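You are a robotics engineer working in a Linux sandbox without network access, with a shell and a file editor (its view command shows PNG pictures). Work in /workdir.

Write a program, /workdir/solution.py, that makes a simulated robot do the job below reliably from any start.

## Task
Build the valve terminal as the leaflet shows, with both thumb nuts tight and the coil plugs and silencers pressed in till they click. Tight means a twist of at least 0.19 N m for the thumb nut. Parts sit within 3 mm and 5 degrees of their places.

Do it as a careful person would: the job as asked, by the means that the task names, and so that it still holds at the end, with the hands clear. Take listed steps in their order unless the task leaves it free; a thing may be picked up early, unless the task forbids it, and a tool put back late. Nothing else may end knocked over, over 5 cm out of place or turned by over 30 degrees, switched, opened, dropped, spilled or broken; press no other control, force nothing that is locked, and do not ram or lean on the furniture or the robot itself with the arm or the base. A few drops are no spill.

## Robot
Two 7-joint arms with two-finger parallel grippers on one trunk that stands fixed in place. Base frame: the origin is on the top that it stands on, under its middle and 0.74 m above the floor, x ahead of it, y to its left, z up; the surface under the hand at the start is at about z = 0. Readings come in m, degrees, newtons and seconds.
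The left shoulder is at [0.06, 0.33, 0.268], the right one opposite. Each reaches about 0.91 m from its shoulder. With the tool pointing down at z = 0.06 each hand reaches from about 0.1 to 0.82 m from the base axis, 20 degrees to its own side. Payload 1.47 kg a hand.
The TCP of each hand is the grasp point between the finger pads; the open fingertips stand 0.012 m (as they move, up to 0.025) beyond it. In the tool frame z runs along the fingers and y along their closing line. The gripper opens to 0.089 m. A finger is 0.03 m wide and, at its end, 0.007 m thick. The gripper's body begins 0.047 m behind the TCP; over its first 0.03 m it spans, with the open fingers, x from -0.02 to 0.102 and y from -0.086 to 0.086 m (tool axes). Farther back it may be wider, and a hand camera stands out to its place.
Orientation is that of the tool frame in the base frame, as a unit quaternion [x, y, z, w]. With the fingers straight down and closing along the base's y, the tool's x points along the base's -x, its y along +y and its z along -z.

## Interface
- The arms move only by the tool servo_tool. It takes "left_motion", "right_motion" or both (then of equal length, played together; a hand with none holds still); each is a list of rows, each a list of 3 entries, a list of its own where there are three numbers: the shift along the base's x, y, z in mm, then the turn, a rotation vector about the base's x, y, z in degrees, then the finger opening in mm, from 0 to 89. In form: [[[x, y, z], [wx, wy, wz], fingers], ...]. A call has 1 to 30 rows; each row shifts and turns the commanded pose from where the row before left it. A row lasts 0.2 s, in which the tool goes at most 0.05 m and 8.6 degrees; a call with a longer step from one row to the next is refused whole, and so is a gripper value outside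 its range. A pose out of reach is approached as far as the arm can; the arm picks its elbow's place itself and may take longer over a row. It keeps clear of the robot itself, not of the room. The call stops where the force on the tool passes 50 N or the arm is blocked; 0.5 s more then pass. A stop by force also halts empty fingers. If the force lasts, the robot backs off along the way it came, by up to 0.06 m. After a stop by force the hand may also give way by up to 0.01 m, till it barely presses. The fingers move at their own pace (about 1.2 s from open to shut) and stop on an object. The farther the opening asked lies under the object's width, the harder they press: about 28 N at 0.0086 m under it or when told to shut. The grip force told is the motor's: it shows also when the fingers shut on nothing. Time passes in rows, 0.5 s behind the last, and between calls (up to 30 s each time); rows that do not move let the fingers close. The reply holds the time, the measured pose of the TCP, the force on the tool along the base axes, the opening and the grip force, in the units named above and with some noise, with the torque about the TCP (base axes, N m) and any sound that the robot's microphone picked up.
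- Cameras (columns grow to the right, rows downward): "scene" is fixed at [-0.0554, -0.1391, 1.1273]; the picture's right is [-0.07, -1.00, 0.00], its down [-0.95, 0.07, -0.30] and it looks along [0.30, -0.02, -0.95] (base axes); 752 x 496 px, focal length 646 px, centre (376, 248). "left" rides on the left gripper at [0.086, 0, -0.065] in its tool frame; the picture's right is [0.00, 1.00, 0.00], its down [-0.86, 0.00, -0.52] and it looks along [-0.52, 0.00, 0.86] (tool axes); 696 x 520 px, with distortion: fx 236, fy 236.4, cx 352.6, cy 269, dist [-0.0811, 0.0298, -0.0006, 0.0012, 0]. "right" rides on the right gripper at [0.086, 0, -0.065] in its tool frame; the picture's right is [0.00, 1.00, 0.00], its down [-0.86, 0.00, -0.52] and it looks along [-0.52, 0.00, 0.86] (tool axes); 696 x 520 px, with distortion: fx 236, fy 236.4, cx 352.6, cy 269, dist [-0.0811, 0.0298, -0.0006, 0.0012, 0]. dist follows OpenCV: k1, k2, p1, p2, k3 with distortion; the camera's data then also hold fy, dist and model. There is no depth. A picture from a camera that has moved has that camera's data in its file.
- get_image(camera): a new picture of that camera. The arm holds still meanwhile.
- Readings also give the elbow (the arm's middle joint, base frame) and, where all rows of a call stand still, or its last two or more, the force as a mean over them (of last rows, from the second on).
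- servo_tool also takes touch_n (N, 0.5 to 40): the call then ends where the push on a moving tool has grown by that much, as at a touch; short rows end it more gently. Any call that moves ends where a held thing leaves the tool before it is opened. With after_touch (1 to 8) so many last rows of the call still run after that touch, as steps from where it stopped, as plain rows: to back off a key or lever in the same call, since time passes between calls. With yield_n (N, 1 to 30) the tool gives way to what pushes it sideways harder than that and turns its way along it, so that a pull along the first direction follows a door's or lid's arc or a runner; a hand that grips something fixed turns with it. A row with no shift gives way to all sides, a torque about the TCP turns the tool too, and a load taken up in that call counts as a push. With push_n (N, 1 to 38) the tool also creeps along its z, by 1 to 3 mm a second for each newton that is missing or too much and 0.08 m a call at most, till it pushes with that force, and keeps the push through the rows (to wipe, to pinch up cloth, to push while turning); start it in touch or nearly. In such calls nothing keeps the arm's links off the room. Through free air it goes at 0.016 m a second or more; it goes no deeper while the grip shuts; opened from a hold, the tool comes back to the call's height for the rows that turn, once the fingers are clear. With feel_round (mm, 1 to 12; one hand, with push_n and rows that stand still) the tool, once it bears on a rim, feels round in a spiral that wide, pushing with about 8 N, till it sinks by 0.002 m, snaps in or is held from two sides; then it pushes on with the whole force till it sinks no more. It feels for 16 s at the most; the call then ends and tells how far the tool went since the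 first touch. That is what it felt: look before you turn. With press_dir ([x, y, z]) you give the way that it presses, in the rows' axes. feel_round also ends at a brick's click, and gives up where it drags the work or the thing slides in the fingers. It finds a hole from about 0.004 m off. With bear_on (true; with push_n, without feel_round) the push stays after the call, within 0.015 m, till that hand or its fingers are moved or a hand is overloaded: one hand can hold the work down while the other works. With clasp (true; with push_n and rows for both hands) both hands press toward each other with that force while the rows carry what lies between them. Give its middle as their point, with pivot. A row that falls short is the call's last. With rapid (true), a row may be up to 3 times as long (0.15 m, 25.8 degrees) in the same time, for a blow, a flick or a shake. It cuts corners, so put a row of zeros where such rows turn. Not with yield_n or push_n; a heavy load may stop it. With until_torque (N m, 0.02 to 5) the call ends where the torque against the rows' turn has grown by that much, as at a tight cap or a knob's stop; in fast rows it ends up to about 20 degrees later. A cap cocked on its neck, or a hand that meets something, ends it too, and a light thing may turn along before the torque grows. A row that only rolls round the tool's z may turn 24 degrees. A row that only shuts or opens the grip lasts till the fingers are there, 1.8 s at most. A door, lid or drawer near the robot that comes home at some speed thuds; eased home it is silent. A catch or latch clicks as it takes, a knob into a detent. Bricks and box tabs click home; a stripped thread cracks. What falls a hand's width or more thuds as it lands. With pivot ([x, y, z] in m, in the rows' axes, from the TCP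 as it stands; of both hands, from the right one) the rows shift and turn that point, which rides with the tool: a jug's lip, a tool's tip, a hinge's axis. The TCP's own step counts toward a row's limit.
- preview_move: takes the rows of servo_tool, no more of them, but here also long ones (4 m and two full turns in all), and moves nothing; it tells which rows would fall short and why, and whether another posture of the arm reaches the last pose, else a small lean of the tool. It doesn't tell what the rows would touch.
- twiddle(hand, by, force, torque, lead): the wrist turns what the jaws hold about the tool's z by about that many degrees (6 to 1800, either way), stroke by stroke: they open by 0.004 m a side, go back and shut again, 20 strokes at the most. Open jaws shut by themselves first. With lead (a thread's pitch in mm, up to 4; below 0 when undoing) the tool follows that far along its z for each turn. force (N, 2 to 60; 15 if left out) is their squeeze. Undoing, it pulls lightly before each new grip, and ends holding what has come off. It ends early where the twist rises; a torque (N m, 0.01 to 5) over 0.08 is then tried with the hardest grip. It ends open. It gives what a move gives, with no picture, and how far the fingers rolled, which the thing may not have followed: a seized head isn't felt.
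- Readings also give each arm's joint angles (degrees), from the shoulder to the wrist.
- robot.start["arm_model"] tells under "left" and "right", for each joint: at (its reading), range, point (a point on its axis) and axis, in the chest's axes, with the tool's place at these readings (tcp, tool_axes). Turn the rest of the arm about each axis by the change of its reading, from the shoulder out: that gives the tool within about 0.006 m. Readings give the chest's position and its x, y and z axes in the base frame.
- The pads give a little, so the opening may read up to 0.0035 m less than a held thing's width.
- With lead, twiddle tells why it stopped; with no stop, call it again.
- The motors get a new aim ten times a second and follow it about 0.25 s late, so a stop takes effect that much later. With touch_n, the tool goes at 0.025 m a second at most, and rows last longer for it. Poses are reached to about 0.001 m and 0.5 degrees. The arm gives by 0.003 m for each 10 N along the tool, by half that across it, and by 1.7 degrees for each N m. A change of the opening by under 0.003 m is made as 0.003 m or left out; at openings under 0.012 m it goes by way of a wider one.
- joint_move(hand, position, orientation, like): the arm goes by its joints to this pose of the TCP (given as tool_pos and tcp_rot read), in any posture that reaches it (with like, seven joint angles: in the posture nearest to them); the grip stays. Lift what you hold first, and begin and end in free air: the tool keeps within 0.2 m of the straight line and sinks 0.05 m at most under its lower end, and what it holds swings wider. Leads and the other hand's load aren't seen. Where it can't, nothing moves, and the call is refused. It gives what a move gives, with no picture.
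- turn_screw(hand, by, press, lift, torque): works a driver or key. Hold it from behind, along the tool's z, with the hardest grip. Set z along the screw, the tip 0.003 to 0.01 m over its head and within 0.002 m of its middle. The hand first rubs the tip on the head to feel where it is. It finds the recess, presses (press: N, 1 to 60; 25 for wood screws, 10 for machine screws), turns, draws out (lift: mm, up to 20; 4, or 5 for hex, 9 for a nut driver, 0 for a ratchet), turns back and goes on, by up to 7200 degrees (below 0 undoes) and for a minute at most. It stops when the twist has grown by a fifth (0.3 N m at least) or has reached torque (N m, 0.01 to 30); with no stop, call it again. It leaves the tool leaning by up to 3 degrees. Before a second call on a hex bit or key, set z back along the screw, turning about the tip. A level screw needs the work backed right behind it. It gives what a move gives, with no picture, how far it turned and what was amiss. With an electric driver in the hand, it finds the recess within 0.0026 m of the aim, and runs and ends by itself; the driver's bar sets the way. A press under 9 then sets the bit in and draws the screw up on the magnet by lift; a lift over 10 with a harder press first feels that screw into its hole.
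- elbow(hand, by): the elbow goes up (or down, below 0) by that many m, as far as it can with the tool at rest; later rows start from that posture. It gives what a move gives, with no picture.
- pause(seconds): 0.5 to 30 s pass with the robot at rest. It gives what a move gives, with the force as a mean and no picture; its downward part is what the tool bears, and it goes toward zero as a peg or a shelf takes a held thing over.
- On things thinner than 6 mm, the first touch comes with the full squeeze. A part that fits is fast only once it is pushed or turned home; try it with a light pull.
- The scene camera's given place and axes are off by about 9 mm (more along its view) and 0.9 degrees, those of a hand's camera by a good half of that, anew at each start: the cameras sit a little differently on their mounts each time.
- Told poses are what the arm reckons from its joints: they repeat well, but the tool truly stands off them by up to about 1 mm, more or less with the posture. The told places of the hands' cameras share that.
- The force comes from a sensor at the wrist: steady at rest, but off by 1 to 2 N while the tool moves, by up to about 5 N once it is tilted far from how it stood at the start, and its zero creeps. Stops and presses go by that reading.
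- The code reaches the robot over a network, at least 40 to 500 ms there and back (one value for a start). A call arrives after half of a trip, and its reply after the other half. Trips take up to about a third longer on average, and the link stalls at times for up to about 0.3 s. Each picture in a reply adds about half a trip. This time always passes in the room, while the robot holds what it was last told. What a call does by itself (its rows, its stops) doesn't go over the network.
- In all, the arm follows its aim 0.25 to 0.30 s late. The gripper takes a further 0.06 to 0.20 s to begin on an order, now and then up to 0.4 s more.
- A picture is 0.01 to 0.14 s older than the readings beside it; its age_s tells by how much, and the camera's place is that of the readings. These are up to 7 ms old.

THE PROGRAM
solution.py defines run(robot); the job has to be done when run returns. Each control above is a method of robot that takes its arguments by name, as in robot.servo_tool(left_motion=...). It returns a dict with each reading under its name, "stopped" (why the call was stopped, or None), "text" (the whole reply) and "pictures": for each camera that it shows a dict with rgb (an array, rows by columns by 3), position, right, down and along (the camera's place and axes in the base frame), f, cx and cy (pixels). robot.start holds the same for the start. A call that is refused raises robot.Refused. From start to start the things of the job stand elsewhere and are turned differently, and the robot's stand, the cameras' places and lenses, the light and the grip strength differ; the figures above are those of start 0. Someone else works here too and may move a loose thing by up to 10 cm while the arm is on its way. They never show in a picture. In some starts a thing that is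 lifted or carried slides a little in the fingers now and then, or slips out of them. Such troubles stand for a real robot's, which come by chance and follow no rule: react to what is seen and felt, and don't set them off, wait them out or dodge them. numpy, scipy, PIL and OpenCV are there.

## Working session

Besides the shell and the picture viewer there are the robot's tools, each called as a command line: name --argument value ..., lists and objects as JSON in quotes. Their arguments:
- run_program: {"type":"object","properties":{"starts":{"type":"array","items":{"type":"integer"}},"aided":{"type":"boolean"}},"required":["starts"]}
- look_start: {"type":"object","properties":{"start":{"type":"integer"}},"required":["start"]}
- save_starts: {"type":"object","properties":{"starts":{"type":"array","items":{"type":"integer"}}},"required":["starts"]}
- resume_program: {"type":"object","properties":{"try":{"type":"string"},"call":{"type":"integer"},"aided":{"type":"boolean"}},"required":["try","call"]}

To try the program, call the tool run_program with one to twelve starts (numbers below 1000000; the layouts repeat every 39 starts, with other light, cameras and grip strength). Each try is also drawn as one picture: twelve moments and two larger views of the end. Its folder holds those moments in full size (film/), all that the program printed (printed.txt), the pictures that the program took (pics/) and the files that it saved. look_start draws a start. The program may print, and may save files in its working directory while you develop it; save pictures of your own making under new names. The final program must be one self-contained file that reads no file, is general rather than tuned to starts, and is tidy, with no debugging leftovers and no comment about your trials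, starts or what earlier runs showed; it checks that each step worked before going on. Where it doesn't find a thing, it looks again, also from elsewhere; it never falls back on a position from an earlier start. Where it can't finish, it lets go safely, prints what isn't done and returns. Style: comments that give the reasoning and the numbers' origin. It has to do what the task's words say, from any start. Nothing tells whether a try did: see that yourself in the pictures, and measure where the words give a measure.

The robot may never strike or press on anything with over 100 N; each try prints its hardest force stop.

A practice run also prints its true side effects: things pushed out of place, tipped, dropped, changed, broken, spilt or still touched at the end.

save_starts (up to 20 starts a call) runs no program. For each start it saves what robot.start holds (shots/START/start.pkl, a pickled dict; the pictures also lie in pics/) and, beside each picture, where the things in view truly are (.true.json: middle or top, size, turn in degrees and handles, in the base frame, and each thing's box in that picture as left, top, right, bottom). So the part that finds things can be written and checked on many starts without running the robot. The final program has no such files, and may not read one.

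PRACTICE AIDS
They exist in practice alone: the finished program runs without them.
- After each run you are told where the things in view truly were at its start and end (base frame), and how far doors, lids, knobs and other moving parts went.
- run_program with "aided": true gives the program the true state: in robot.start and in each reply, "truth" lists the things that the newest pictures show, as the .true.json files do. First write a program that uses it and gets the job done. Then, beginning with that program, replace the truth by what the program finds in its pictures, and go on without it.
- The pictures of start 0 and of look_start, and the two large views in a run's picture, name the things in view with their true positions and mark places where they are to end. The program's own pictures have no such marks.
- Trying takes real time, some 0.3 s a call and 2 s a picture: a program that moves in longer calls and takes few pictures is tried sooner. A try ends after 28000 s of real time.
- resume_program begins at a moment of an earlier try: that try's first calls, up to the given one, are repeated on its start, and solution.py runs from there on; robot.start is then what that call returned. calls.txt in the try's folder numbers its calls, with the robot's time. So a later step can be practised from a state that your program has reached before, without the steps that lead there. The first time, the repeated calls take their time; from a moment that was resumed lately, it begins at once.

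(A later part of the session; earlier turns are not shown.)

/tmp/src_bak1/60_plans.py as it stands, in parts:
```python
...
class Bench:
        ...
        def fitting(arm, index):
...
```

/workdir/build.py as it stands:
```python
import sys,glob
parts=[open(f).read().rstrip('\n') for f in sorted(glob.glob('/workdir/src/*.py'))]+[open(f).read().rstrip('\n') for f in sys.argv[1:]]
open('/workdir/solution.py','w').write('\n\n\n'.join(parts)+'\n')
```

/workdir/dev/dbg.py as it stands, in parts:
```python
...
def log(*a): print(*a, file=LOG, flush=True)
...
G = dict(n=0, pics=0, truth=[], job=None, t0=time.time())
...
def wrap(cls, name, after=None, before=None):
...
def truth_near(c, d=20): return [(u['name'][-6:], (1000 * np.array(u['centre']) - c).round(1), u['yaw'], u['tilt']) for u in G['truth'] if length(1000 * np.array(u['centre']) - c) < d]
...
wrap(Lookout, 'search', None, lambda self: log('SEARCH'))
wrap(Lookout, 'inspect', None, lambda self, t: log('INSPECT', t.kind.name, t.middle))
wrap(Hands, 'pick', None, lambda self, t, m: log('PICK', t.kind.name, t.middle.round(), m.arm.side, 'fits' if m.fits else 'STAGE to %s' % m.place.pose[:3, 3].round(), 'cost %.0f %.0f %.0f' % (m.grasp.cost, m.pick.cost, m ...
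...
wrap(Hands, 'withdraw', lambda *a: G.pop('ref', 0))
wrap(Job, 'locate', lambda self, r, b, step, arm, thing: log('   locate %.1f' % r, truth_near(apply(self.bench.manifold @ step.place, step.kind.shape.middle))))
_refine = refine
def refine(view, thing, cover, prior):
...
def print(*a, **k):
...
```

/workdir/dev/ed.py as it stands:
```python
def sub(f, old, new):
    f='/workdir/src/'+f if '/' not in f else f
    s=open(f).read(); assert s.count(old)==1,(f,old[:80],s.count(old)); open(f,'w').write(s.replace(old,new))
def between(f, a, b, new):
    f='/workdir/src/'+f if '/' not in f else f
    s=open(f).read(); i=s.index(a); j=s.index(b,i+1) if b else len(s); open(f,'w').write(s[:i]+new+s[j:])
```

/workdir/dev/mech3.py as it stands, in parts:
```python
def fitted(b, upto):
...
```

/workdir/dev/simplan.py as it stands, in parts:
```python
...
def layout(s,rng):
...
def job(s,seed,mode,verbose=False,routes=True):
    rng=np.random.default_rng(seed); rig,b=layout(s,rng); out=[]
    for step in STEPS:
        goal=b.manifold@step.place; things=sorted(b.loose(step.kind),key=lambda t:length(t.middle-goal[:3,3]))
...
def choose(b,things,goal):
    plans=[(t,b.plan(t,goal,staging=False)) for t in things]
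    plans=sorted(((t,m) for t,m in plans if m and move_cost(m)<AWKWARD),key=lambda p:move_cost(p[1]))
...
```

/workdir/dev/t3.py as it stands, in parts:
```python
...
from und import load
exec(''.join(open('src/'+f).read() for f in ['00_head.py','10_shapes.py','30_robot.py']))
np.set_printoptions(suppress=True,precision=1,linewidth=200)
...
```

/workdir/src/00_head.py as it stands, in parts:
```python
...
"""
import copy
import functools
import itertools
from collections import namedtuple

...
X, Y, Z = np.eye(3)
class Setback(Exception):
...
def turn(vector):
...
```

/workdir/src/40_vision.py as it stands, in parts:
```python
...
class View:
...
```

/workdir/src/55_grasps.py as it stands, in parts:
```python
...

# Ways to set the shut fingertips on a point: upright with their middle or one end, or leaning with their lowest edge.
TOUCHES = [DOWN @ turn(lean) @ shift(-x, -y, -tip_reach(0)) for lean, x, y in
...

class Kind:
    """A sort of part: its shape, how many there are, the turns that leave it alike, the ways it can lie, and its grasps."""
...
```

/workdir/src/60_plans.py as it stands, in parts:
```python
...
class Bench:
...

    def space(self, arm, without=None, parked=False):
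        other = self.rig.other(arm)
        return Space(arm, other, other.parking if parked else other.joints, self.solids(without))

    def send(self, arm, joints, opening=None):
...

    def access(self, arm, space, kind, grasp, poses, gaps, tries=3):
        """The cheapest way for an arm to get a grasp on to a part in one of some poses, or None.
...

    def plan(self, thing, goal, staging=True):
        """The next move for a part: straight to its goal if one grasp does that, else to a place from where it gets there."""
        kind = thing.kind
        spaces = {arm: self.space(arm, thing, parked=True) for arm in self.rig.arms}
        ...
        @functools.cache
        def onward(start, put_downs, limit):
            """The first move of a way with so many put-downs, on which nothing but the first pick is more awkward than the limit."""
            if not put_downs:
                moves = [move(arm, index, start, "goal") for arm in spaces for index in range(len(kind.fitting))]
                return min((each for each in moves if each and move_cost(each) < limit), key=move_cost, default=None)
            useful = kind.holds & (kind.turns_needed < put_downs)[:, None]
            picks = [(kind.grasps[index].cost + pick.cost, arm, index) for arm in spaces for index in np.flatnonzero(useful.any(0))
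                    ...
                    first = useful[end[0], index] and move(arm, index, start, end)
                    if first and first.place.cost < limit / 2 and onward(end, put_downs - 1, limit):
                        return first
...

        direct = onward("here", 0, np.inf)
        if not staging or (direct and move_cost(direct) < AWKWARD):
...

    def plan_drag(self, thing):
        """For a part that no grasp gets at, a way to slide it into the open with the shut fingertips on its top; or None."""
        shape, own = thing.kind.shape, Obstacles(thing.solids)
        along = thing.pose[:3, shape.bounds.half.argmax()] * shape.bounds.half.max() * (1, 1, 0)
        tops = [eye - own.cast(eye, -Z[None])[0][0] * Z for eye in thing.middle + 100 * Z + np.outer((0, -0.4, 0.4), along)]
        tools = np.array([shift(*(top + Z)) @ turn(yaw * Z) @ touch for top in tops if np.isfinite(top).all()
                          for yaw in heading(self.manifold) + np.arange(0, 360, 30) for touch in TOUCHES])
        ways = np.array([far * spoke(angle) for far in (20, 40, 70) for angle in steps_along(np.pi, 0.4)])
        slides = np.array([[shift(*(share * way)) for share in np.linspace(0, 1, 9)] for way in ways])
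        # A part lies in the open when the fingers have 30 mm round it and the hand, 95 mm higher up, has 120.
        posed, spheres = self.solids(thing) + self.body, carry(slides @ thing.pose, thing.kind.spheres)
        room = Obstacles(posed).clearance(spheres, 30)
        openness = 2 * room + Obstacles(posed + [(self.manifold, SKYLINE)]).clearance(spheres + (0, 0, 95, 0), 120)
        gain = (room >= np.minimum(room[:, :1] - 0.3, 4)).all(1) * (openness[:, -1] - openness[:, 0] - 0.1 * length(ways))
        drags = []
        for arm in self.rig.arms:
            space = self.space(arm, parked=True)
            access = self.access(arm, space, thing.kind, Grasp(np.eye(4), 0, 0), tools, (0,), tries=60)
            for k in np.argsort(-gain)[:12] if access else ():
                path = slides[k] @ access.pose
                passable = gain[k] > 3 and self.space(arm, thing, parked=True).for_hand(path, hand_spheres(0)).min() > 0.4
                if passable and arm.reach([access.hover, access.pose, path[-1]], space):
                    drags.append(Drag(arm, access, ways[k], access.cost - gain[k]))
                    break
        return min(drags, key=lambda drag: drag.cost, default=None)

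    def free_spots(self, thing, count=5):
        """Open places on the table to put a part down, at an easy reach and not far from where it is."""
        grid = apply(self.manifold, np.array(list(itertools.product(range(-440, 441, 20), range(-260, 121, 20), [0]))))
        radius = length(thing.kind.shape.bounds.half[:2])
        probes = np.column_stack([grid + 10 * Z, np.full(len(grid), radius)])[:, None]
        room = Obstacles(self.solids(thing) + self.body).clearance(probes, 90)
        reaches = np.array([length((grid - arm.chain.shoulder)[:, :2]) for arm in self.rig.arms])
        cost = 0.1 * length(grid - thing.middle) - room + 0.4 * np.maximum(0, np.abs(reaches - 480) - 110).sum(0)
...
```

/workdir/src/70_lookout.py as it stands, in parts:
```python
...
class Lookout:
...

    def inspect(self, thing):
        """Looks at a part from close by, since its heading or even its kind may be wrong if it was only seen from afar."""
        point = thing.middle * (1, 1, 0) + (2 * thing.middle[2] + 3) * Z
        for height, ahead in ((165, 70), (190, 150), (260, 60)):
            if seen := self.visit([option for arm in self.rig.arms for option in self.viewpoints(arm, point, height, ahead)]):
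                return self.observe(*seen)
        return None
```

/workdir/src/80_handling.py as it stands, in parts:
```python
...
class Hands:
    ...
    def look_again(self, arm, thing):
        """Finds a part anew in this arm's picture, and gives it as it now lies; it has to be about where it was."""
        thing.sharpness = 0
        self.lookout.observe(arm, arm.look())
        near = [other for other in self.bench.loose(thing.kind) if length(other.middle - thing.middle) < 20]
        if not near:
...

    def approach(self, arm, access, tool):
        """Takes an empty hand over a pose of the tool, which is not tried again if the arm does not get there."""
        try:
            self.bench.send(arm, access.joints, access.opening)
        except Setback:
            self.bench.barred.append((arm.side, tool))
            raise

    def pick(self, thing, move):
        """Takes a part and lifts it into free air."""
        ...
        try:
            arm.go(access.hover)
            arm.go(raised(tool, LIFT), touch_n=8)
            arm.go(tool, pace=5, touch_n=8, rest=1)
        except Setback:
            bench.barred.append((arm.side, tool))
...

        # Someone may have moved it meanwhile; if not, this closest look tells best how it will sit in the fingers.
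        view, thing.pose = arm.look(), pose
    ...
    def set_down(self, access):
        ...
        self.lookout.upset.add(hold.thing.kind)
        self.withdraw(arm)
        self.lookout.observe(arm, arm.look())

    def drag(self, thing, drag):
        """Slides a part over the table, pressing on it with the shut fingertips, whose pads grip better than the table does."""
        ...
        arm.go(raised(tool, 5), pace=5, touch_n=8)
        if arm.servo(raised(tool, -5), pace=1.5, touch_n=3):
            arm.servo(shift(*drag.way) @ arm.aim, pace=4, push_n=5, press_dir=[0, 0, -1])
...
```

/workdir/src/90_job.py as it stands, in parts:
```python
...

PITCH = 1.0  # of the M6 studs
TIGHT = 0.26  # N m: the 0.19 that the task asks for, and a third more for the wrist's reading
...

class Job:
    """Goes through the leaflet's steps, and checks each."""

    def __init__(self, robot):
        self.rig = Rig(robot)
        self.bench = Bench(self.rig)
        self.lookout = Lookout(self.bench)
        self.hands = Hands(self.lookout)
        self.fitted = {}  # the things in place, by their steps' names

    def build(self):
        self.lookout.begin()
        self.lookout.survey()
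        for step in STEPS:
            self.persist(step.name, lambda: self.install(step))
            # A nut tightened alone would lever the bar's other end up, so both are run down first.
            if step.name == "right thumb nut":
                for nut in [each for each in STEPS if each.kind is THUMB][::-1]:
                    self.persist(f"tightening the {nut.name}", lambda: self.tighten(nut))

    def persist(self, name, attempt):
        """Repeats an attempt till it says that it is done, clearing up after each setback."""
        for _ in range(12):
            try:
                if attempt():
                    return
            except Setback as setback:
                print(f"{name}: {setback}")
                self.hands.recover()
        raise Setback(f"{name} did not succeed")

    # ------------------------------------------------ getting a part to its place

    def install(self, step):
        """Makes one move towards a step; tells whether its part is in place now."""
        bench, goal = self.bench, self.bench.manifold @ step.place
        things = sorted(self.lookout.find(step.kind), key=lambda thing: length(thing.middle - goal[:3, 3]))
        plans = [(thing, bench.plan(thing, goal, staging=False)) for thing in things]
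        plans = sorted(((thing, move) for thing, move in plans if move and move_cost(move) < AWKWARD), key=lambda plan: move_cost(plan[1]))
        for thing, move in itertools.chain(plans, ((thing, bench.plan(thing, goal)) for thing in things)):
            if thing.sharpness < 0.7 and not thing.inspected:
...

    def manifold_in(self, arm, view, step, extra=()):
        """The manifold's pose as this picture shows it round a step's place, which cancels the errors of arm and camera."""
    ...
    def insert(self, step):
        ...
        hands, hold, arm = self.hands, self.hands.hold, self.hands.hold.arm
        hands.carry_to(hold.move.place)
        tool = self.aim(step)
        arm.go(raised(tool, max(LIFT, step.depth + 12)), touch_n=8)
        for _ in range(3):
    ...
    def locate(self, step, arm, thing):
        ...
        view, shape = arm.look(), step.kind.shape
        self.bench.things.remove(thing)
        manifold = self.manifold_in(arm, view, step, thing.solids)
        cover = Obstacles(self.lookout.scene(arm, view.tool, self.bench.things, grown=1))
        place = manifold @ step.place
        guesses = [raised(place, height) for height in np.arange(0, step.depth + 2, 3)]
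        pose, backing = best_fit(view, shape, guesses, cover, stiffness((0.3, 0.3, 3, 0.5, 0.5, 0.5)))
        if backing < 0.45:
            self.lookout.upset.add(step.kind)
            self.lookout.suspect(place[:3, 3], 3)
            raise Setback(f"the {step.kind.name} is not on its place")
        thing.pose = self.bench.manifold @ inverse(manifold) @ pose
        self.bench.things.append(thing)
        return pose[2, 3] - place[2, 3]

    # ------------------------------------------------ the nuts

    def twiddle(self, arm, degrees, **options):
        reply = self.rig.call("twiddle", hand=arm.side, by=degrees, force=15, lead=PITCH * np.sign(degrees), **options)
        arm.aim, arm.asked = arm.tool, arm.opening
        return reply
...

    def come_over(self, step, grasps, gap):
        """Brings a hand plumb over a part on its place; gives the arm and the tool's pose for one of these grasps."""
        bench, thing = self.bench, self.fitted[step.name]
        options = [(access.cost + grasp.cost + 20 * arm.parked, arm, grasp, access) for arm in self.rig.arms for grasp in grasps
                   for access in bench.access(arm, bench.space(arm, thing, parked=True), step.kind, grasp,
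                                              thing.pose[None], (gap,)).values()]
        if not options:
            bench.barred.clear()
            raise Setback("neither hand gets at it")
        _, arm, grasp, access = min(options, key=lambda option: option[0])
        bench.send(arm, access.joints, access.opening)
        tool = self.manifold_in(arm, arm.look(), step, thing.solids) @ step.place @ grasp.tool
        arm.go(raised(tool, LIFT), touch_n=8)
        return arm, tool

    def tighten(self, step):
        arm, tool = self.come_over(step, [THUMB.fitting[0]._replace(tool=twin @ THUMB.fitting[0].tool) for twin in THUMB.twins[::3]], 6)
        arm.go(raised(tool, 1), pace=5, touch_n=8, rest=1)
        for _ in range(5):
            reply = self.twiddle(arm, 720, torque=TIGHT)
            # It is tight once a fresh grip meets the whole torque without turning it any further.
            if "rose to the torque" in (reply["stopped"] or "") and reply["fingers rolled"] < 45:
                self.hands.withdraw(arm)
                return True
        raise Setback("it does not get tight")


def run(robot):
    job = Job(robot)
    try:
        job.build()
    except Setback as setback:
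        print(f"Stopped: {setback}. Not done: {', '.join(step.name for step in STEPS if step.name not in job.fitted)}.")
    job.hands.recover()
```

```bash
cd /workdir && python - <<'E'
import sys; sys.path.insert(0,'dev')
from ed import *
between('55_grasps.py','# Ways to set the shut','class Kind:','''def touches(lean):
    """Tool poses that set the shut fingertips on the origin: upright with their middle or an end, or leaning with an edge."""
    ways = [(0 * X, x, 0) for x in (0, -10, 10)] if not lean else [
        (lean * X, 0, 7), (-lean * X, 0, -7), (lean * Y, -FINGER_HALF, 0), (-lean * Y, FINGER_HALF, 0)]
    return [turn(yaw * Z) @ DOWN @ turn(tilt) @ shift(-x, -y, -tip_reach(0)) for yaw in range(0, 360, 30) for tilt, x, y in ways]


''')
between('60_plans.py','    def plan_drag(self','    def free_spots','''    def plan_drag(self, thing):
        """For a part that no grasp gets at, a way to slide it into the open with the shut fingertips on its top; or None."""
        half, own = thing.kind.shape.bounds.half, Obstacles(thing.solids)
        over = thing.middle + 100 * Z + np.outer((0, -0.4, 0.4), thing.pose[:3, half.argmax()] * half.max())
        tops = [eye - (depth - 1) * Z for eye in over if np.isfinite(depth := own.cast(eye, -Z[None])[0][0])]
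        ways = np.array([far * spoke(angle) for far in (20, 40, 70) for angle in steps_along(np.pi, 0.4)])
        slides = np.array([[shift(*(share * way)) for share in np.linspace(0, 1, 9)] for way in ways])
        # A part lies in the open when the fingers have 30 mm round it and the hand, 95 mm higher up, has 120.
        posed, spheres = self.solids(thing) + self.body, carry(slides @ thing.pose, thing.kind.spheres)
        room = Obstacles(posed).clearance(spheres, 30)
        openness = 2 * room + Obstacles(posed + [(self.manifold, SKYLINE)]).clearance(spheres + (0, 0, 95, 0), 120)
        gain = (room >= np.minimum(room[:, :1] - 0.3, 4)).all(1) * (openness[:, -1] - openness[:, 0] - 0.1 * length(ways))
        drags = []
        for lean, arm in itertools.product((0, 25, 45), self.rig.arms):
            space = self.space(arm, parked=True)
            tools = np.array([shift(*top) @ touch for top in tops for touch in touches(lean)])
            access = self.access(arm, space, thing.kind, Grasp(np.eye(4), 0, 0), tools, (0,), tries=16)
            for k in np.argsort(-gain)[:12] if access else ():
                path = slides[k] @ access.pose
                passable = gain[k] > 3 and self.space(arm, thing, parked=True).for_hand(path, hand_spheres(0)).min() > 0.4
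                if passable and arm.reach([access.hover, access.pose, path[-1]], space):
                    # Flat on the part, the fingertips hold it far better than with an edge.
                    drags.append(Drag(arm, access, ways[k], access.cost + 0.6 * lean - 0.5 * gain[k]))
                    break
        return min(drags, key=lambda drag: drag.cost, default=None)

    def hemmed_in(self, thing, later):
        """Whether a hand would have no easy way to a part if these posed solids stood there as well."""
        kind, spaces = thing.kind, [(arm, self.space(arm, thing, parked=True, extra=later)) for arm in self.rig.arms]
        ways = (self.access(arm, space, kind, grasp, thing.pose @ kind.twins, PICK_GAPS) for grasp in kind.grasps for arm, space in spaces)
        return not any(access and access.cost < AWKWARD / 2 for access in ways)

''')
sub('60_plans.py','''    def space(self, arm, without=None, parked=False):
        other = self.rig.other(arm)
        return Space(arm, other, other.parking if parked else other.joints, self.solids(without))
''','''    def space(self, arm, without=None, parked=False, extra=()):
        other = self.rig.other(arm)
        return Space(arm, other, other.parking if parked else other.joints, self.solids(without) + list(extra))
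''')
sub('60_plans.py','''    def plan(self, thing, goal, staging=True):
        """The next move for a part: straight to its goal if one grasp does that, else to a place from where it gets there."""
''','''    def plan(self, thing, goal, put_downs=(0, 1, 2, 3)):
        """The first move of a part's way to its goal, on which it is put down as seldom as may be, of the numbers given."""
''')
between('60_plans.py','        direct = onward("here", 0, np.inf)','    def plan_drag','''        direct = onward("here", 0, np.inf) if 0 in put_downs else None
        if direct:
            staged = move_cost(direct) > AWKWARD and 1 in put_downs and onward("here", 1, AWKWARD)
            return staged if staged and move_cost(staged) + AWKWARD / 2 < move_cost(direct) else direct
        ways = (onward("here", count, limit) for count in put_downs if count for limit in (AWKWARD, 2 * AWKWARD))
        return next(filter(None, ways), None)

''')
sub('60_plans.py','''        def onward(start, put_downs, limit):''','''        def onward(start, count, limit):''')
sub('60_plans.py','if not put_downs:','if not count:')
sub('60_plans.py','kind.turns_needed < put_downs','kind.turns_needed < count')
sub('60_plans.py','onward(end, put_downs - 1, limit)','onward(end, count - 1, limit)')
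between('80_handling.py','        if arm.servo(raised(tool, -5), pace=1.5, touch_n=3):','        self.withdraw(arm)\n        self.lookout.observe(arm, arm.look())\n\n    def withdraw','''        arm.servo(raised(tool, -8), pace=1.5, touch_n=3)
        arm.servo(raised(arm.aim, -1.5), rest=1)  # the arm gives, and so presses with some 5 N
        arm.servo(shift(*drag.way) @ arm.aim, pace=4, touch_n=15)
        thing.pose, thing.sharpness = shift(*((arm.tool - tool)[:3, 3] * (1, 1, 0))) @ thing.pose, 0
''')
between('90_job.py','class Job:','    def manifold_in','''class Job:
    """Goes through the leaflet's steps, and checks each."""

    def __init__(self, robot):
        self.rig = Rig(robot)
        self.bench = Bench(self.rig)
        self.lookout = Lookout(self.bench)
        self.hands = Hands(self.lookout)
        self.fitted = {}  # the things in place, by their steps' names
        self.tasks = []
        for step in STEPS:
            self.tasks.append(Task(f"fitting the {step.name}", self.install, step))
            if step.kind in (COIL_PLUG, MUFFLER):
                self.tasks.append(Task(f"pressing in the {step.name}", self.press_home, step))
            if step is NUTS[-1]:  # a nut tightened alone would lever the bar's other end up, so they take turns
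                self.tasks += [Task(f"{verb} the {nut.name}", self.tighten, nut)
                               for verb, nut in zip(("tightening", "tightening", "retightening"), (step, *NUTS))]
        self.done = set()  # the tasks' names

    def left(self):
        return [task for task in self.tasks if task.name not in self.done]

    def build(self):
        self.lookout.begin()
        self.lookout.survey()
        for _ in range(8):
            if self.attempt(Task("making room", self.make_room, None)):
                break
        tries = Counter()
        while self.left():
            task = self.left()[0]
            tries[task.name] += 1
            if tries[task.name] > 16:
                raise Setback(f"{task.name} does not succeed")
            if self.attempt(task):
                self.done.add(task.name)

    def attempt(self, task):
        """Has one go at a task, and clears up if that fails; tells whether the task is done."""
        try:
            return task.action(task.step)
        except Setback as setback:
            print(f"{task.name}: {setback}")
            self.hands.recover()
            return False

    def finish(self):
        """Lets go and takes both hands well away."""
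        if self.bench.manifold is not None:
            self.hands.recover()
            for arm in self.rig.arms:
                with contextlib.suppress(Setback):  # an arm that finds no way stays where it is, in free air
                    arm.travel(arm.parking, self.bench.space(arm))

    # ------------------------------------------------ getting a part to its place

    def make_room(self, _):
        """Moves one part that the growing terminal would hem in into the open; tells whether there was none."""
        bench, last = self.bench, {step.kind: index for index, step in enumerate(STEPS)}
        for thing in [thing for thing in bench.things if thing.kind in last]:
            later = [(bench.manifold @ step.place, solid) for step in STEPS[:last[thing.kind]] for solid in step.kind.shape.solids]
            near = Obstacles([(bench.manifold, SKYLINE)]).clearance(carry(thing.pose, thing.kind.spheres), 100) < 100
            if near and later and bench.hemmed_in(thing, later):
                if self.lookout.inspect(thing):
                    return False
                if self.shift(thing, bench.plan(thing, bench.manifold @ STEPS[last[thing.kind]].place, put_downs=(1,))):
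                    return False
        return True

    def shift(self, thing, move):
        """Puts a part down elsewhere by a move, or drags it if there is none; tells whether there was a way."""
        if move:
            self.hands.pick(thing, move)
            self.hands.set_down(move.place)
        elif move := self.bench.plan_drag(thing):
            self.hands.drag(thing, move)
        return bool(move)

    def install(self, step):
        """Makes one move towards a step; tells whether its part is in place now."""
        bench, goal = self.bench, self.bench.manifold @ step.place
        things = sorted(self.lookout.find(step.kind), key=lambda thing: length(thing.middle - goal[:3, 3]))
        easy = [(thing, move) for thing in things if (move := bench.plan(thing, goal, (0,))) and move_cost(move) < AWKWARD]
        others = ((thing, move) for thing in things if (move := bench.plan(thing, goal)))
        for thing, move in itertools.chain(sorted(easy, key=lambda plan: move_cost(plan[1])), others, zip(things, itertools.repeat(None))):
            if self.lookout.inspect(thing):
                return False
            if move and move.fits:
                self.hands.pick(thing, move)
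                self.insert(step)
                return True
            if self.shift(thing, move):
                return False
        bench.barred.clear()
        raise Setback(f"there is no way to get hold of the {step.kind.name}")

''')
sub('90_job.py','''PITCH = 1.0''','''NUTS = [step for step in STEPS if step.kind is THUMB]
Task = namedtuple("Task", "name action step")

PITCH = 1.0''')
sub('90_job.py','''        hands.carry_to(hold.move.place)
''','''        hands.carry_to(hold.move.place)
        self.rig.heard = ""
''')
between('90_job.py','    def come_over(self',None,'''    def come_over(self, step, grasps, gap):
        """Brings a hand plumb over a part on its place; gives the arm and the tool's pose for one of these grasps."""
        bench, thing = self.bench, self.fitted[step.name]
        options = [(access.cost + grasp.cost + 20 * arm.parked, arm, grasp, access) for arm in self.rig.arms for grasp in grasps
                   if (access := bench.access(arm, bench.space(arm, thing, parked=True), step.kind, grasp, thing.pose[None], (gap,)))]
        if not options:
            bench.barred.clear()
            raise Setback("neither hand gets at it")
        _, arm, grasp, access = min(options, key=lambda option: option[0])
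        self.hands.approach(arm, access, access.pose @ grasp.tool)
        tool = self.manifold_in(arm, arm.look(), step, thing.solids) @ step.place @ grasp.tool
        with self.bench.barring(arm, tool):
            arm.go(raised(tool, LIFT), touch_n=8)
        return arm, tool

    def tighten(self, step):
        arm, tool = self.come_over(step, [THUMB.fitting[0]._replace(tool=twin @ THUMB.fitting[0].tool) for twin in THUMB.twins[::3]], 6)
        arm.go(raised(tool, 1), pace=5, touch_n=8, rest=1)
        for _ in range(5):
            reply = self.twiddle(arm, 720, torque=TIGHT)
            # It is tight once a fresh grip meets the whole torque without turning it any further.
            if "rose to the torque" in (reply["stopped"] or "") and reply["fingers rolled"] < 45:
                self.hands.withdraw(arm)
                return True
        raise Setback("it does not get tight")

    # ------------------------------------------------ the push fits

    def press_home(self, step):
        """Presses a plug or silencer in with the shut fingertips, which unlike a grip leave it free to line itself up."""
        top = 2 * step.kind.shape.middle
        arm, tool = self.come_over(step, pinch(top, -Z, X, 0) + pinch(top, -Z, Y, 0), 0)
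        for force in (22, 30, 36):  # push fits take up to 30 N
            arm.go(raised(tool, step.rest + 6), pace=5, touch_n=8)
            if not arm.servo(raised(tool, -5), pace=2, touch_n=3) and self.gone(step, arm):
                return False
            arm.press(force, yield_n=2)
            if "snap" in self.rig.heard:
                break
        self.hands.withdraw(arm)
        if self.gone(step, arm):
            return False
        height = (inverse(self.bench.manifold @ step.place) @ self.fitted[step.name].pose)[2, 3]
        if height < (2.5 if "snap" in self.rig.heard else 1.2):
            return True
        # It has jammed askew; a squeeze from either side sets it upright.
        for closing in X, Y:
            arm, tool = self.come_over(step, pinch(top - 14 * Z, -Z, closing, step.kind.fitting[0].width), 3)
            arm.go(raised(tool, height), pace=5, touch_n=8, rest=1)
            opening = arm.asked
            arm.grip(0)
            arm.grip(opening)
            self.hands.withdraw(arm)
        raise Setback(f"it stays {height:.1f} mm high")

    def gone(self, step, arm):
        """Whether a fitted part has left its place; if so, its step is to be done anew."""
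        try:
            self.locate(step, arm, self.fitted[step.name])
        except Setback:
            del self.fitted[step.name]
            self.done -= {task.name for task in self.tasks if task.step is step}
            self.hands.recover()
        return step.name not in self.fitted


def run(robot):
    job = Job(robot)
    try:
        job.build()
    except Setback as setback:
        print(f"Stopped: {setback}. Not done: {', '.join(task.name for task in job.left())}.")
    job.finish()
''')
sub('00_head.py','import copy\n','import contextlib\nimport copy\n')
sub('00_head.py','import namedtuple','import Counter, namedtuple')
sub('60_plans.py','''    def access(self''','''    @contextlib.contextmanager
    def barring(self, arm, tool):
        """After a setback in this block, the arm is not sent to this pose of the tool again."""
        try:
            yield
        except Setback:
            self.barred.append((arm.side, tool))
            raise

    def access(self''')
between('80_handling.py','    def approach(self','    def pick(self','''    def approach(self, arm, access, tool):
        """Takes an empty hand over a pose of the tool."""
        with self.bench.barring(arm, tool):
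            self.bench.send(arm, access.joints, access.opening)

''')
between('80_handling.py','        try:\n            arm.go(access.hover)','        # Someone may have','''        thing.sharpness = 0  # whatever comes of it, the next picture of it is to be read anew
        with bench.barring(arm, tool):
            arm.go(access.hover)
            arm.go(raised(tool, LIFT), touch_n=8)
            arm.go(tool, pace=5, touch_n=8, rest=1)

''')
sub('80_handling.py','''< 0.4:
            thing.sharpness = 0
''','''< 0.4:
''')
sub('80_handling.py','''> 3:
            thing.sharpness = 0
''','''> 3:
''')
sub('80_handling.py','''        arm.go(raised(tool, LIFT), touch_n=8)
        arm.go(raised(tool, 5), pace=5, touch_n=8)
''','''        with self.bench.barring(arm, tool):
            arm.go(raised(tool, LIFT), touch_n=8)
            arm.go(raised(tool, 5), pace=5, touch_n=8)
''')
between('70_lookout.py','    def inspect(self',None,'''    def inspect(self, thing):
        """Looks closely at a part that was only seen from afar, as its heading or kind may be wrong; tells whether it did."""
        if thing.sharpness > 0.7 or thing.inspected:
            return False
        thing.inspected, point = True, thing.middle * (1, 1, 0) + (2 * thing.middle[2] + 3) * Z
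        for height, ahead in ((165, 70), (190, 150), (260, 60)):
            if seen := self.visit([option for arm in self.rig.arms for option in self.viewpoints(arm, point, height, ahead)]):
                self.observe(*seen)
                return True
        return False
''')
sub('dev/dbg.py',"wrap(Lookout, 'inspect', None, lambda self, t: log('INSPECT', t.kind.name, t.middle))","""wrap(Lookout, 'inspect', lambda self, r, b, t: r and log('INSPECTED', t.kind.name, t.middle))
wrap(Hands, 'drag', lambda self, r, b, t, d: log('   truth after', truth_near(b, 80)), lambda self, t, d: (log('DRAG', t.kind.name, t.middle.round(), d.arm.side, 'way', d.way.round(), 'tool z', d.access.pose[:3, 2], 'cost %.0f' % d.access.cost), t.middle)[1])
wrap(Job, 'attempt', lambda self, r, b, task: log('DONE' if r else 'AGAIN', task.name, '%.0fs' % self.rig.arms[0].readings['t']))""")
s=open('dev/simplan.py').read()
s=s.replace('staging=False','(0,)').replace('''rig,b=layout(s,rng); out=[]
''','''rig,b=layout(s,rng); out=[]; J=Job(rig.robot); J.bench=b; J.rig=rig; early=[]
    J.lookout.inspect=lambda t: False
    def shift_(t,m):
        if m: early.append((t.kind.name,'put')); t.pose=m.place.pose; return True
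        d=b.plan_drag(t); early.append((t.kind.name,'drag %s lean %.0f'%(d.way.round(),np.degrees(np.arccos(-d.access.pose[2,2]))) if d else 'none'))
        if d: t.pose=shift(*d.way)@t.pose
        return bool(d)
    J.shift=shift_; t0=time.time()
    for _ in range(8*(not mode)):
        if J.make_room(None): break
    if early: print(s,'early',early,'%.0fs'%(time.time()-t0),flush=True)
''')
open('dev/simplan.py','w').write(s)
E
export OMP_NUM_THREADS=1 OPENBLAS_NUM_THREADS=1; (timeout 575 python dev/simplan.py - "range(0,20,2)" 0 > /tmp/a.txt 2>&1 & timeout 575 python dev/simplan.py - "range(1,20,2)" 0 > /tmp/b.txt 2>&1; wait); cat /tmp/a.txt /tmp/b.txt
```

```text
0 early [('silencer', 'put')] 8s
2 early [('white valve', 'put'), ('clamp bar', 'drag [-14.  69.   0.] lean 0')] 13s
4 early [('silencer', 'none')] 7s
4 4 right silencer rest 0 [239.  -1.   8.] [ 71. -61.   8.] True ['drag r [-69. -14.   0.] lean 0 c13', 'l> 12+3+10', 'l 3+12+8'] 13.1s
12 early [('silencer', 'drag [-58. -39.   0.] lean 0')] 9s
14 early [('clamp bar', 'put')] 4s
18 early [('blue valve', 'put'), ('coil plug', 'drag [58. 39.  0.] lean 0')] 10s
n 140 fail 0 moves Counter({1: 94, 2: 45, 3: 1}) flipped 0 noroute 0 time 2.2 max 13.1
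1 early [('silencer', 'put')] 3s
3 early [('clamp bar', 'drag [-22.  33.   0.] lean 0')] 8s
5 early [('clamp bar', 'put')] 2s
11 11 clamp bar rest 0 [277. 271.   5.] [-199.  -21.    5.] True ['drag r [22. 33.  0.] lean 0 c14', 'r 0+2+14'] 8.7s
13 early [('silencer', 'put')] 3s
15 early [('clamp bar', 'drag [ 8. 39.  0.] lean 0')] 13s
15 15 coil plug in station 2 rest 0 [157.  64.   9.] [213. -35.   9.] True ['r> 12+18+33', 'l> 3+7+16', 'l 0+16+11'] 31.9s
15 15 right silencer rest 0 [ 348. -171.    8.] [246. 266.   8.] True ['drag r [-58. -39.   0.] lean 0 c28', 'r> 25+36+23', 'r 3+13+18'] 13.3s
n 138 fail 0 moves Counter({1: 97, 2: 39, 3: 2}) flipped 0 noroute 0 time 2.7 max 31.9
```

```bash
cd /workdir && python - <<'E'
import sys; sys.path.insert(0,'dev')
from ed import *
between('90_job.py','        for force in (22, 30, 36):','        # It has jammed','''        for force in (22, 30, 36):  # push fits take up to 30 N
            arm.go(raised(tool, step.rest + 6), pace=5, touch_n=8)
            if not arm.servo(raised(tool, -7), pace=2, touch_n=3):
                del self.fitted[step.name]
                self.done -= {task.name for task in self.tasks if task.step is step}
                self.lose(step, thing)
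            arm.press(force, yield_n=2)
            if clicked := "snap" in self.rig.heard:
                break
        height = arm.tool[2, 3] - tool[2, 3]
        self.hands.withdraw(arm)
        if height < (2.5 if clicked else 1.5):
            return True
''')
sub('90_job.py','''        top = 2 * step.kind.shape.middle
''','''        thing, top = self.fitted[step.name], 2 * step.kind.shape.middle
''')
between('90_job.py','''
    def gone(self''','''

def run(''','')
sub('90_job.py','''        self.bench.things.remove(thing)
        manifold = self.manifold_in(arm, view, step, thing.solids)
        cover = Obstacles(self.lookout.scene(arm, view.tool, self.bench.things, grown=1))
''','''        manifold = self.manifold_in(arm, view, step)
        cover = Obstacles(self.lookout.scene(arm, view.tool, [other for other in self.bench.things if other is not thing], grown=1))
''')
between('90_job.py','        if backing < 0.45:','    # ------------------------------------------------ the nuts','''        if backing < 0.45:
            self.lose(step, thing)
        thing.pose = self.bench.manifold @ inverse(manifold) @ pose
        return pose[2, 3] - place[2, 3]

    def lose(self, step, thing):
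        """Gives up a part that has left its place, so that it is searched for round there."""
        self.bench.things.remove(thing)
        self.lookout.upset.add(step.kind)
        self.lookout.suspect(thing.middle, 3)
        raise Setback(f"the {step.kind.name} is not on its place")

''')
sub('dev/dbg.py',"_refine = refine","""_bf = best_fit
def best_fit(*a):
    r = _bf(*a); G['backing'] = r[1]; return r
_refine = refine""")
sub('dev/dbg.py',"log('   locate %.1f' % r,","log('   locate %.1f b %.2f' % (r, G['backing']),")
E
python build.py dev/dbg.py && python -c "
import sys; sys.path.insert(0,'/workdir'); import os; os.chdir('/tmp'); import solution" && sed -n '/def press_home/,$p' src/90_job.py; export OMP_NUM_THREADS=1 OPENBLAS_NUM_THREADS=1; (nice python dev/simplan.py fall "range(0,20)" 100 > /tmp/fall.txt 2>&1; nice python dev/simplan.py move "range(0,20)" 200 > /tmp/move.txt 2>&1) > /dev/null 2>&1 &
```

```text
    def press_home(self, step):
        """Presses a plug or silencer in with the shut fingertips, which unlike a grip leave it free to line itself up."""
        thing, top = self.fitted[step.name], 2 * step.kind.shape.middle
        arm, tool = self.come_over(step, pinch(top, -Z, X, 0) + pinch(top, -Z, Y, 0), 0)
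        for force in (22, 30, 36):  # push fits take up to 30 N
            arm.go(raised(tool, step.rest + 6), pace=5, touch_n=8)
            if not arm.servo(raised(tool, -7), pace=2, touch_n=3):
                del self.fitted[step.name]
                self.done -= {task.name for task in self.tasks if task.step is step}
                self.lose(step, thing)
            arm.press(force, yield_n=2)
            if clicked := "snap" in self.rig.heard:
                break
        height = arm.tool[2, 3] - tool[2, 3]
        self.hands.withdraw(arm)
        if height < (2.5 if clicked else 1.5):
            return True
        # It has jammed askew; a squeeze from either side sets it upright.
        for closing in X, Y:
            arm, tool = self.come_over(step, pinch(top - 14 * Z, -Z, closing, step.kind.fitting[0].width), 3)
            arm.go(raised(tool, height), pace=5, touch_n=8, rest=1)
            opening = arm.asked
            arm.grip(0)
            arm.grip(opening)
            self.hands.withdraw(arm)
        raise Setback(f"it stays {height:.1f} mm high")


def run(robot):
    job = Job(robot)
    try:
        job.build()
    except Setback as setback:
        print(f"Stopped: {setback}. Not done: {', '.join(task.name for task in job.left())}.")
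    job.finish()
```

run_program --starts '[0,1,2,3,4,5,11,12,13,15,17,18]' --aided true

```text
start 0: the program ran to its end; ended at 823 s after 351 calls; force stops 0; side effects: none; picture: runs/025_start0/film.png
truly, at the start (base frame, m): solenoid valve middle [0.4, 0.082, 0.03], turned -77.0 degrees; solenoid valve middle [0.224, -0.057, 0.03], turned -113.0 degrees; solenoid valve middle [0.248, 0.045, 0.03], turned 156.0 degrees; solenoid valve middle [0.373, 0.223, 0.03], turned 147.0 degrees; blanking block middle [0.409, -0.14, 0.015], turned 11.0 degrees; clamp bar middle [0.16, -0.523, 0.005], turned -57.0 degrees; thumb nut middle [0.187, -0.212, 0.009], turned 8.0 degrees; thumb nut middle [0.364, -0.296, 0.009], turned 127.0 degrees; silencer middle [0.186, -0.337, 0.008], turned 114.0 degrees; silencer middle [0.319, -0.551, 0.008], turned 54.0 degrees; coil plug middle [0.412, -0.633, 0.009], turned -131.0 degrees; coil plug middle [0.387, -0.2, 0.009], turned 7.0 degrees; coil plug middle [0.329, -0.456, 0.009], turned 47.0 degrees; coil plug middle [0.332, -0.708, 0.009], turned -95.0 degrees
truly, at the end (base frame, m): solenoid valve middle [0.3, -0.158, 0.06], turned -90.0 degrees; solenoid valve middle [0.3, -0.194, 0.06], turned -90.0 degrees; solenoid valve middle [0.3, -0.23, 0.06], turned -90.0 degrees; solenoid valve middle [0.3, -0.302, 0.06], turned -90.0 degrees; blanking block middle [0.301, -0.266, 0.045], turned -90.0 degrees; clamp bar middle [0.288, -0.229, 0.065], turned 90.0 degrees; thumb nut middle [0.064, 0.003, 0.013], turned 66.0 degrees; thumb nut middle [0.288, -0.108, 0.079], turned 133.0 degrees; silencer middle [0.139, 0.027, 0.008], turned 121.0 degrees; silencer middle [0.319, -0.551,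 0.008], turned 54.0 degrees; coil plug middle [0.412, -0.633, 0.009], turned -131.0 degrees; coil plug middle [0.418, -0.011, 0.009], turned 180.0 degrees; coil plug middle [0.329, -0.456, 0.009], turned 47.0 degrees; coil plug middle [0.332, -0.708, 0.009], turned -95.0 degrees
fitting the right thumb nut: the fingers did not close on the thumb nut as they should
fitting the right thumb nut: the arm was stopped on its way
fitting the right thumb nut: there is no way to get hold of the thumb nut
fitting the right thumb nut: there is no way to get hold of the thumb nut
fitting the right thumb nut: there is no way to get hold of the thumb nut
fitting the right thumb nut: there is no way to get hold of the thumb nut
fitting the right thumb nut: there is no way to get hold of the thumb nut
fitting the right thumb nut: there is no way to get hold of the thumb nut
fitting the right thumb nut: there is no way to get hold of the thumb nut
fitting the right thumb nut: there is no way to get hold of the thumb nut
fitting the right thumb nut: there is no way to get hold of the thumb nut
fitting the right thumb nut: there is no way to get hold of the thumb nut
fitting the right thumb nut: there is no way to get hold of the thumb nut
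fitting the right thumb nut: there is no way to get hold of the thumb nut
fitting the right thumb nut: there is no way to get hold of the thumb nut
Stopped: fitting the right thumb nut does not succeed. Not done: fitting the right thumb nut, tightening the right thumb nut, tightening the left thumb nut, retightening the right thumb nut, fitting the coil plug in station 1, pressing in the coil plug in station 1, fitting the coil plug in station 2, pressing in the coil plug in station 2, fitting the coil plug in station 3, pressing in the coil plug in station 3, fitting the coil plug in station 5, pressing in the coil plug in station 5, fitting the left silencer, pressing in the left silencer, fitting the right silencer, pressing in the right silencer.
real 1539 cpu 114 sim 822 calls 351 pics 80 fitted 7

start 1: the program ran to its end; ended at 1813 s after 943 calls; force stops 0; side effects: none; picture: runs/025_start1/film.png
truly, at the start (base frame, m): solenoid valve middle [0.395, 0.2, 0.03], turned -103.0 degrees; solenoid valve middle [0.178, 0.279, 0.03], turned 70.0 degrees; solenoid valve middle [0.256, 0.416, 0.03], turned 37.0 degrees; solenoid valve middle [0.273, 0.329, 0.03], turned -62.0 degrees; blanking block middle [0.308, 0.513, 0.015], turned 49.0 degrees; clamp bar middle [0.207, -0.031, 0.005], turned 81.0 degrees; thumb nut middle [0.238, -0.292, 0.009], turned 82.0 degrees; thumb nut middle [0.111, 0.13, 0.009], turned 84.0 degrees; silencer middle [0.377, 0.078, 0.008], turned 55.0 degrees; silencer middle [0.374, -0.308, 0.008], turned -142.0 degrees; coil plug middle [0.444, -0.185, 0.009], turned -97.0 degrees; coil plug middle [0.497, -0.207, 0.009], turned 65.0 degrees; coil plug middle [0.289, -0.236, 0.009], turned 48.0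 degrees; coil plug middle [0.131, -0.168, 0.009], turned -73.0 degrees; leaflet middle [0.561, 0.102, 0.133], turned -84.0 degrees; silencer holder middle [0.395, -0.22, 0.009], turned -90.0 degrees
truly, at the end (base frame, m): solenoid valve middle [0.3, 0.142, 0.06], turned -90.0 degrees; solenoid valve middle [0.3, -0.002, 0.06], turned -90.0 degrees; solenoid valve middle [0.3, 0.07, 0.06], turned -90.0 degrees; solenoid valve middle [0.3, 0.106, 0.06], turned -90.0 degrees; blanking block middle [0.3, 0.034, 0.045], turned -90.0 degrees; clamp bar middle [0.287, 0.07, 0.065], turned 90.0 degrees; thumb nut middle [0.288, -0.052, 0.078], turned 6.0 degrees; thumb nut middle [0.288, 0.192, 0.078], turned 10.0 degrees; silencer middle [0.318, 0.225, 0.057], turned -22.0 degrees; silencer middle [0.419, -0.122, 0.008], turned -61.0 degrees; coil plug middle [0.316, 0.106, 0.095], turned 0.0 degrees; coil plug middle [0.316, -0.002, 0.096], turned 0.0 degrees; coil plug middle [0.316, 0.142, 0.095], turned -91.0 degrees; coil plug middle [0.316, 0.07, 0.095], turned -2.0 degrees
fitting the blue valve in station 5: the hand did not get through (out of reach)
fitting the coil plug in station 3: the coil plug is not between the fingers
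fitting the left silencer: the silencer stands -1.0 mm off its seat
fitting the left silencer: the hand did not get through (stopped in row 2 (right hand): the held thing left the tool)
fitting the left silencer: the hand did not get through (stopped in row 1 (left hand): the force on the tool changed by as much as was asked)
fitting the left silencer: the hand did not get through (stopped in row 1 (left hand): the force on the tool changed by as much as was asked)
fitting the left silencer: the hand did not get through (stopped in row 1 (left hand): the force on the tool changed by as much as was asked)
fitting the left silencer: the silencer does not sit well in the fingers
fitting the left silencer: the hand did not get through (stopped in row 1 (left hand): the force on the tool changed by as much as was asked)
fitting the left silencer: the hand did not get through (stopped in row 1 (left hand): the force on the tool changed by as much as was asked)
fitting the left silencer: the silencer does not sit well in the fingers
fitting the left silencer: the hand did not get through (stopped in row 1 (left hand): the force on the tool changed by as much as was asked)
fitting the left silencer: the hand did not get through (stopped in row 1 (left hand): the force on the tool changed by as much as was asked)
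fitting the left silencer: the hand did not get through (stopped in row 1 (left hand): the force on the tool changed by as much as was asked)
fitting the left silencer: the hand did not get through (stopped in row 1 (left hand): the force on the tool changed by as much as was asked)
Stopped: fitting the left silencer does not succeed. Not done: fitting the left silencer, pressing in the left silencer, fitting the right silencer, pressing in the right silencer.
real 2901 cpu 148 sim 1813 calls 943 pics 180 fitted 12

start 2: the program ran to its end; ended at 3404 s after 1788 calls; force stops 1, the hardest at 50 N; side effects: none; picture: runs/025_start2/film.png
truly, at the start (base frame, m): solenoid valve middle [0.256, 0.549, 0.03], turned 166.0 degrees; solenoid valve middle [0.23, 0.259, 0.03], turned -152.0 degrees; solenoid valve middle [0.336, 0.418, 0.03], turned -169.0 degrees; solenoid valve middle [0.374, 0.152, 0.03], turned 118.0 degrees; blanking block middle [0.398, 0.445, 0.015], turned -15.0 degrees; clamp bar middle [0.228, 0.06, 0.005], turned -95.0 degrees; thumb nut middle [0.334, -0.217, 0.009], turned -83.0 degrees; thumb nut middle [0.169, -0.023, 0.009], turned 47.0 degrees; silencer middle [0.136, -0.08, 0.008], turned 139.0 degrees; silencer middle [0.178, -0.22, 0.008], turned 54.0 degrees; coil plug middle [0.171, 0.15, 0.009], turned -20.0 degrees; coil plug middle [0.273, -0.213, 0.009], turned -163.0 degrees; coil plug middle [0.274, -0.154, 0.009], turned 110.0 degrees; coil plug middle [0.381, -0.09, 0.009], turned -110.0 degrees; leaflet middle [0.559, 0.151, 0.133], turned -95.0 degrees; silencer holder middle [0.395, -0.22, 0.009], turned -90.0 degrees
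truly, at the end (base frame, m): solenoid valve middle [0.3, 0.142, 0.06], turned -90.0 degrees; solenoid valve middle [0.3, 0.106, 0.06], turned -90.0 degrees; solenoid valve middle [0.3, 0.07, 0.06], turned -90.0 degrees; solenoid valve middle [0.3, -0.002, 0.06], turned -90.0 degrees; blanking block middle [0.3, 0.034, 0.045], turned 90.0 degrees; clamp bar middle [0.287, 0.07, 0.065], turned -90.0 degrees; thumb nut middle [0.288, -0.052, 0.078], turned -126.0 degrees; thumb nut middle [0.288, 0.192, 0.078], turned 16.0 degrees; silencer middle [0.136, -0.08, 0.008], turned 139.0 degrees; silencer middle [0.178, -0.22, 0.008], turned 54.0 degrees; coil plug middle [0.316, 0.142, 0.095], turned -180.0 degrees; coil plug middle [0.316, 0.001, 0.1], turned -179.0 degrees; coil plug middle [0.316, 0.07, 0.095], turned -180.0 degrees; coil plug middle [0.316, 0.106, 0.095], turned -89.0 degrees
fitting the white valve in station 1: the arm was stopped on its way
fitting the white valve in station 1: the hand did not get through (stopped in row 4 (left hand): the held thing left the tool)
fitting the white valve in station 1: the robot refuses the way
fitting the white valve in station 1: the white valve is not between the fingers
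fitting the coil plug in station 1: the hand did not get through (stopped in row 1 (left hand): the held thing left the tool)
fitting the coil plug in station 5: the coil plug is not on its place
fitting the coil plug in station 5: no coil plug is to be found
fitting the coil plug in station 5: no coil plug is to be found
fitting the coil plug in station 5: no coil plug is to be found
fitting the coil plug in station 5: no coil plug is to be found
fitting the coil plug in station 5: no coil plug is to be found
fitting the coil plug in station 5: no coil plug is to be found
fitting the coil plug in station 5: no coil plug is to be found
fitting the coil plug in station 5: no coil plug is to be found
fitting the coil plug in station 5: no coil plug is to be found
Stopped: fitting the coil plug in station 5 does not succeed. Not done: fitting the coil plug in station 5, pressing in the coil plug in station 5, fitting the left silencer, pressing in the left silencer, fitting the right silencer, pressing in the right silencer.
real 4495 cpu 393 sim 3404 calls 1788 pics 299 fitted 11

start 3: the program ran to its end; ended at 1637 s after 758 calls; force stops 0; side effects: none; picture: runs/025_start3/film.png
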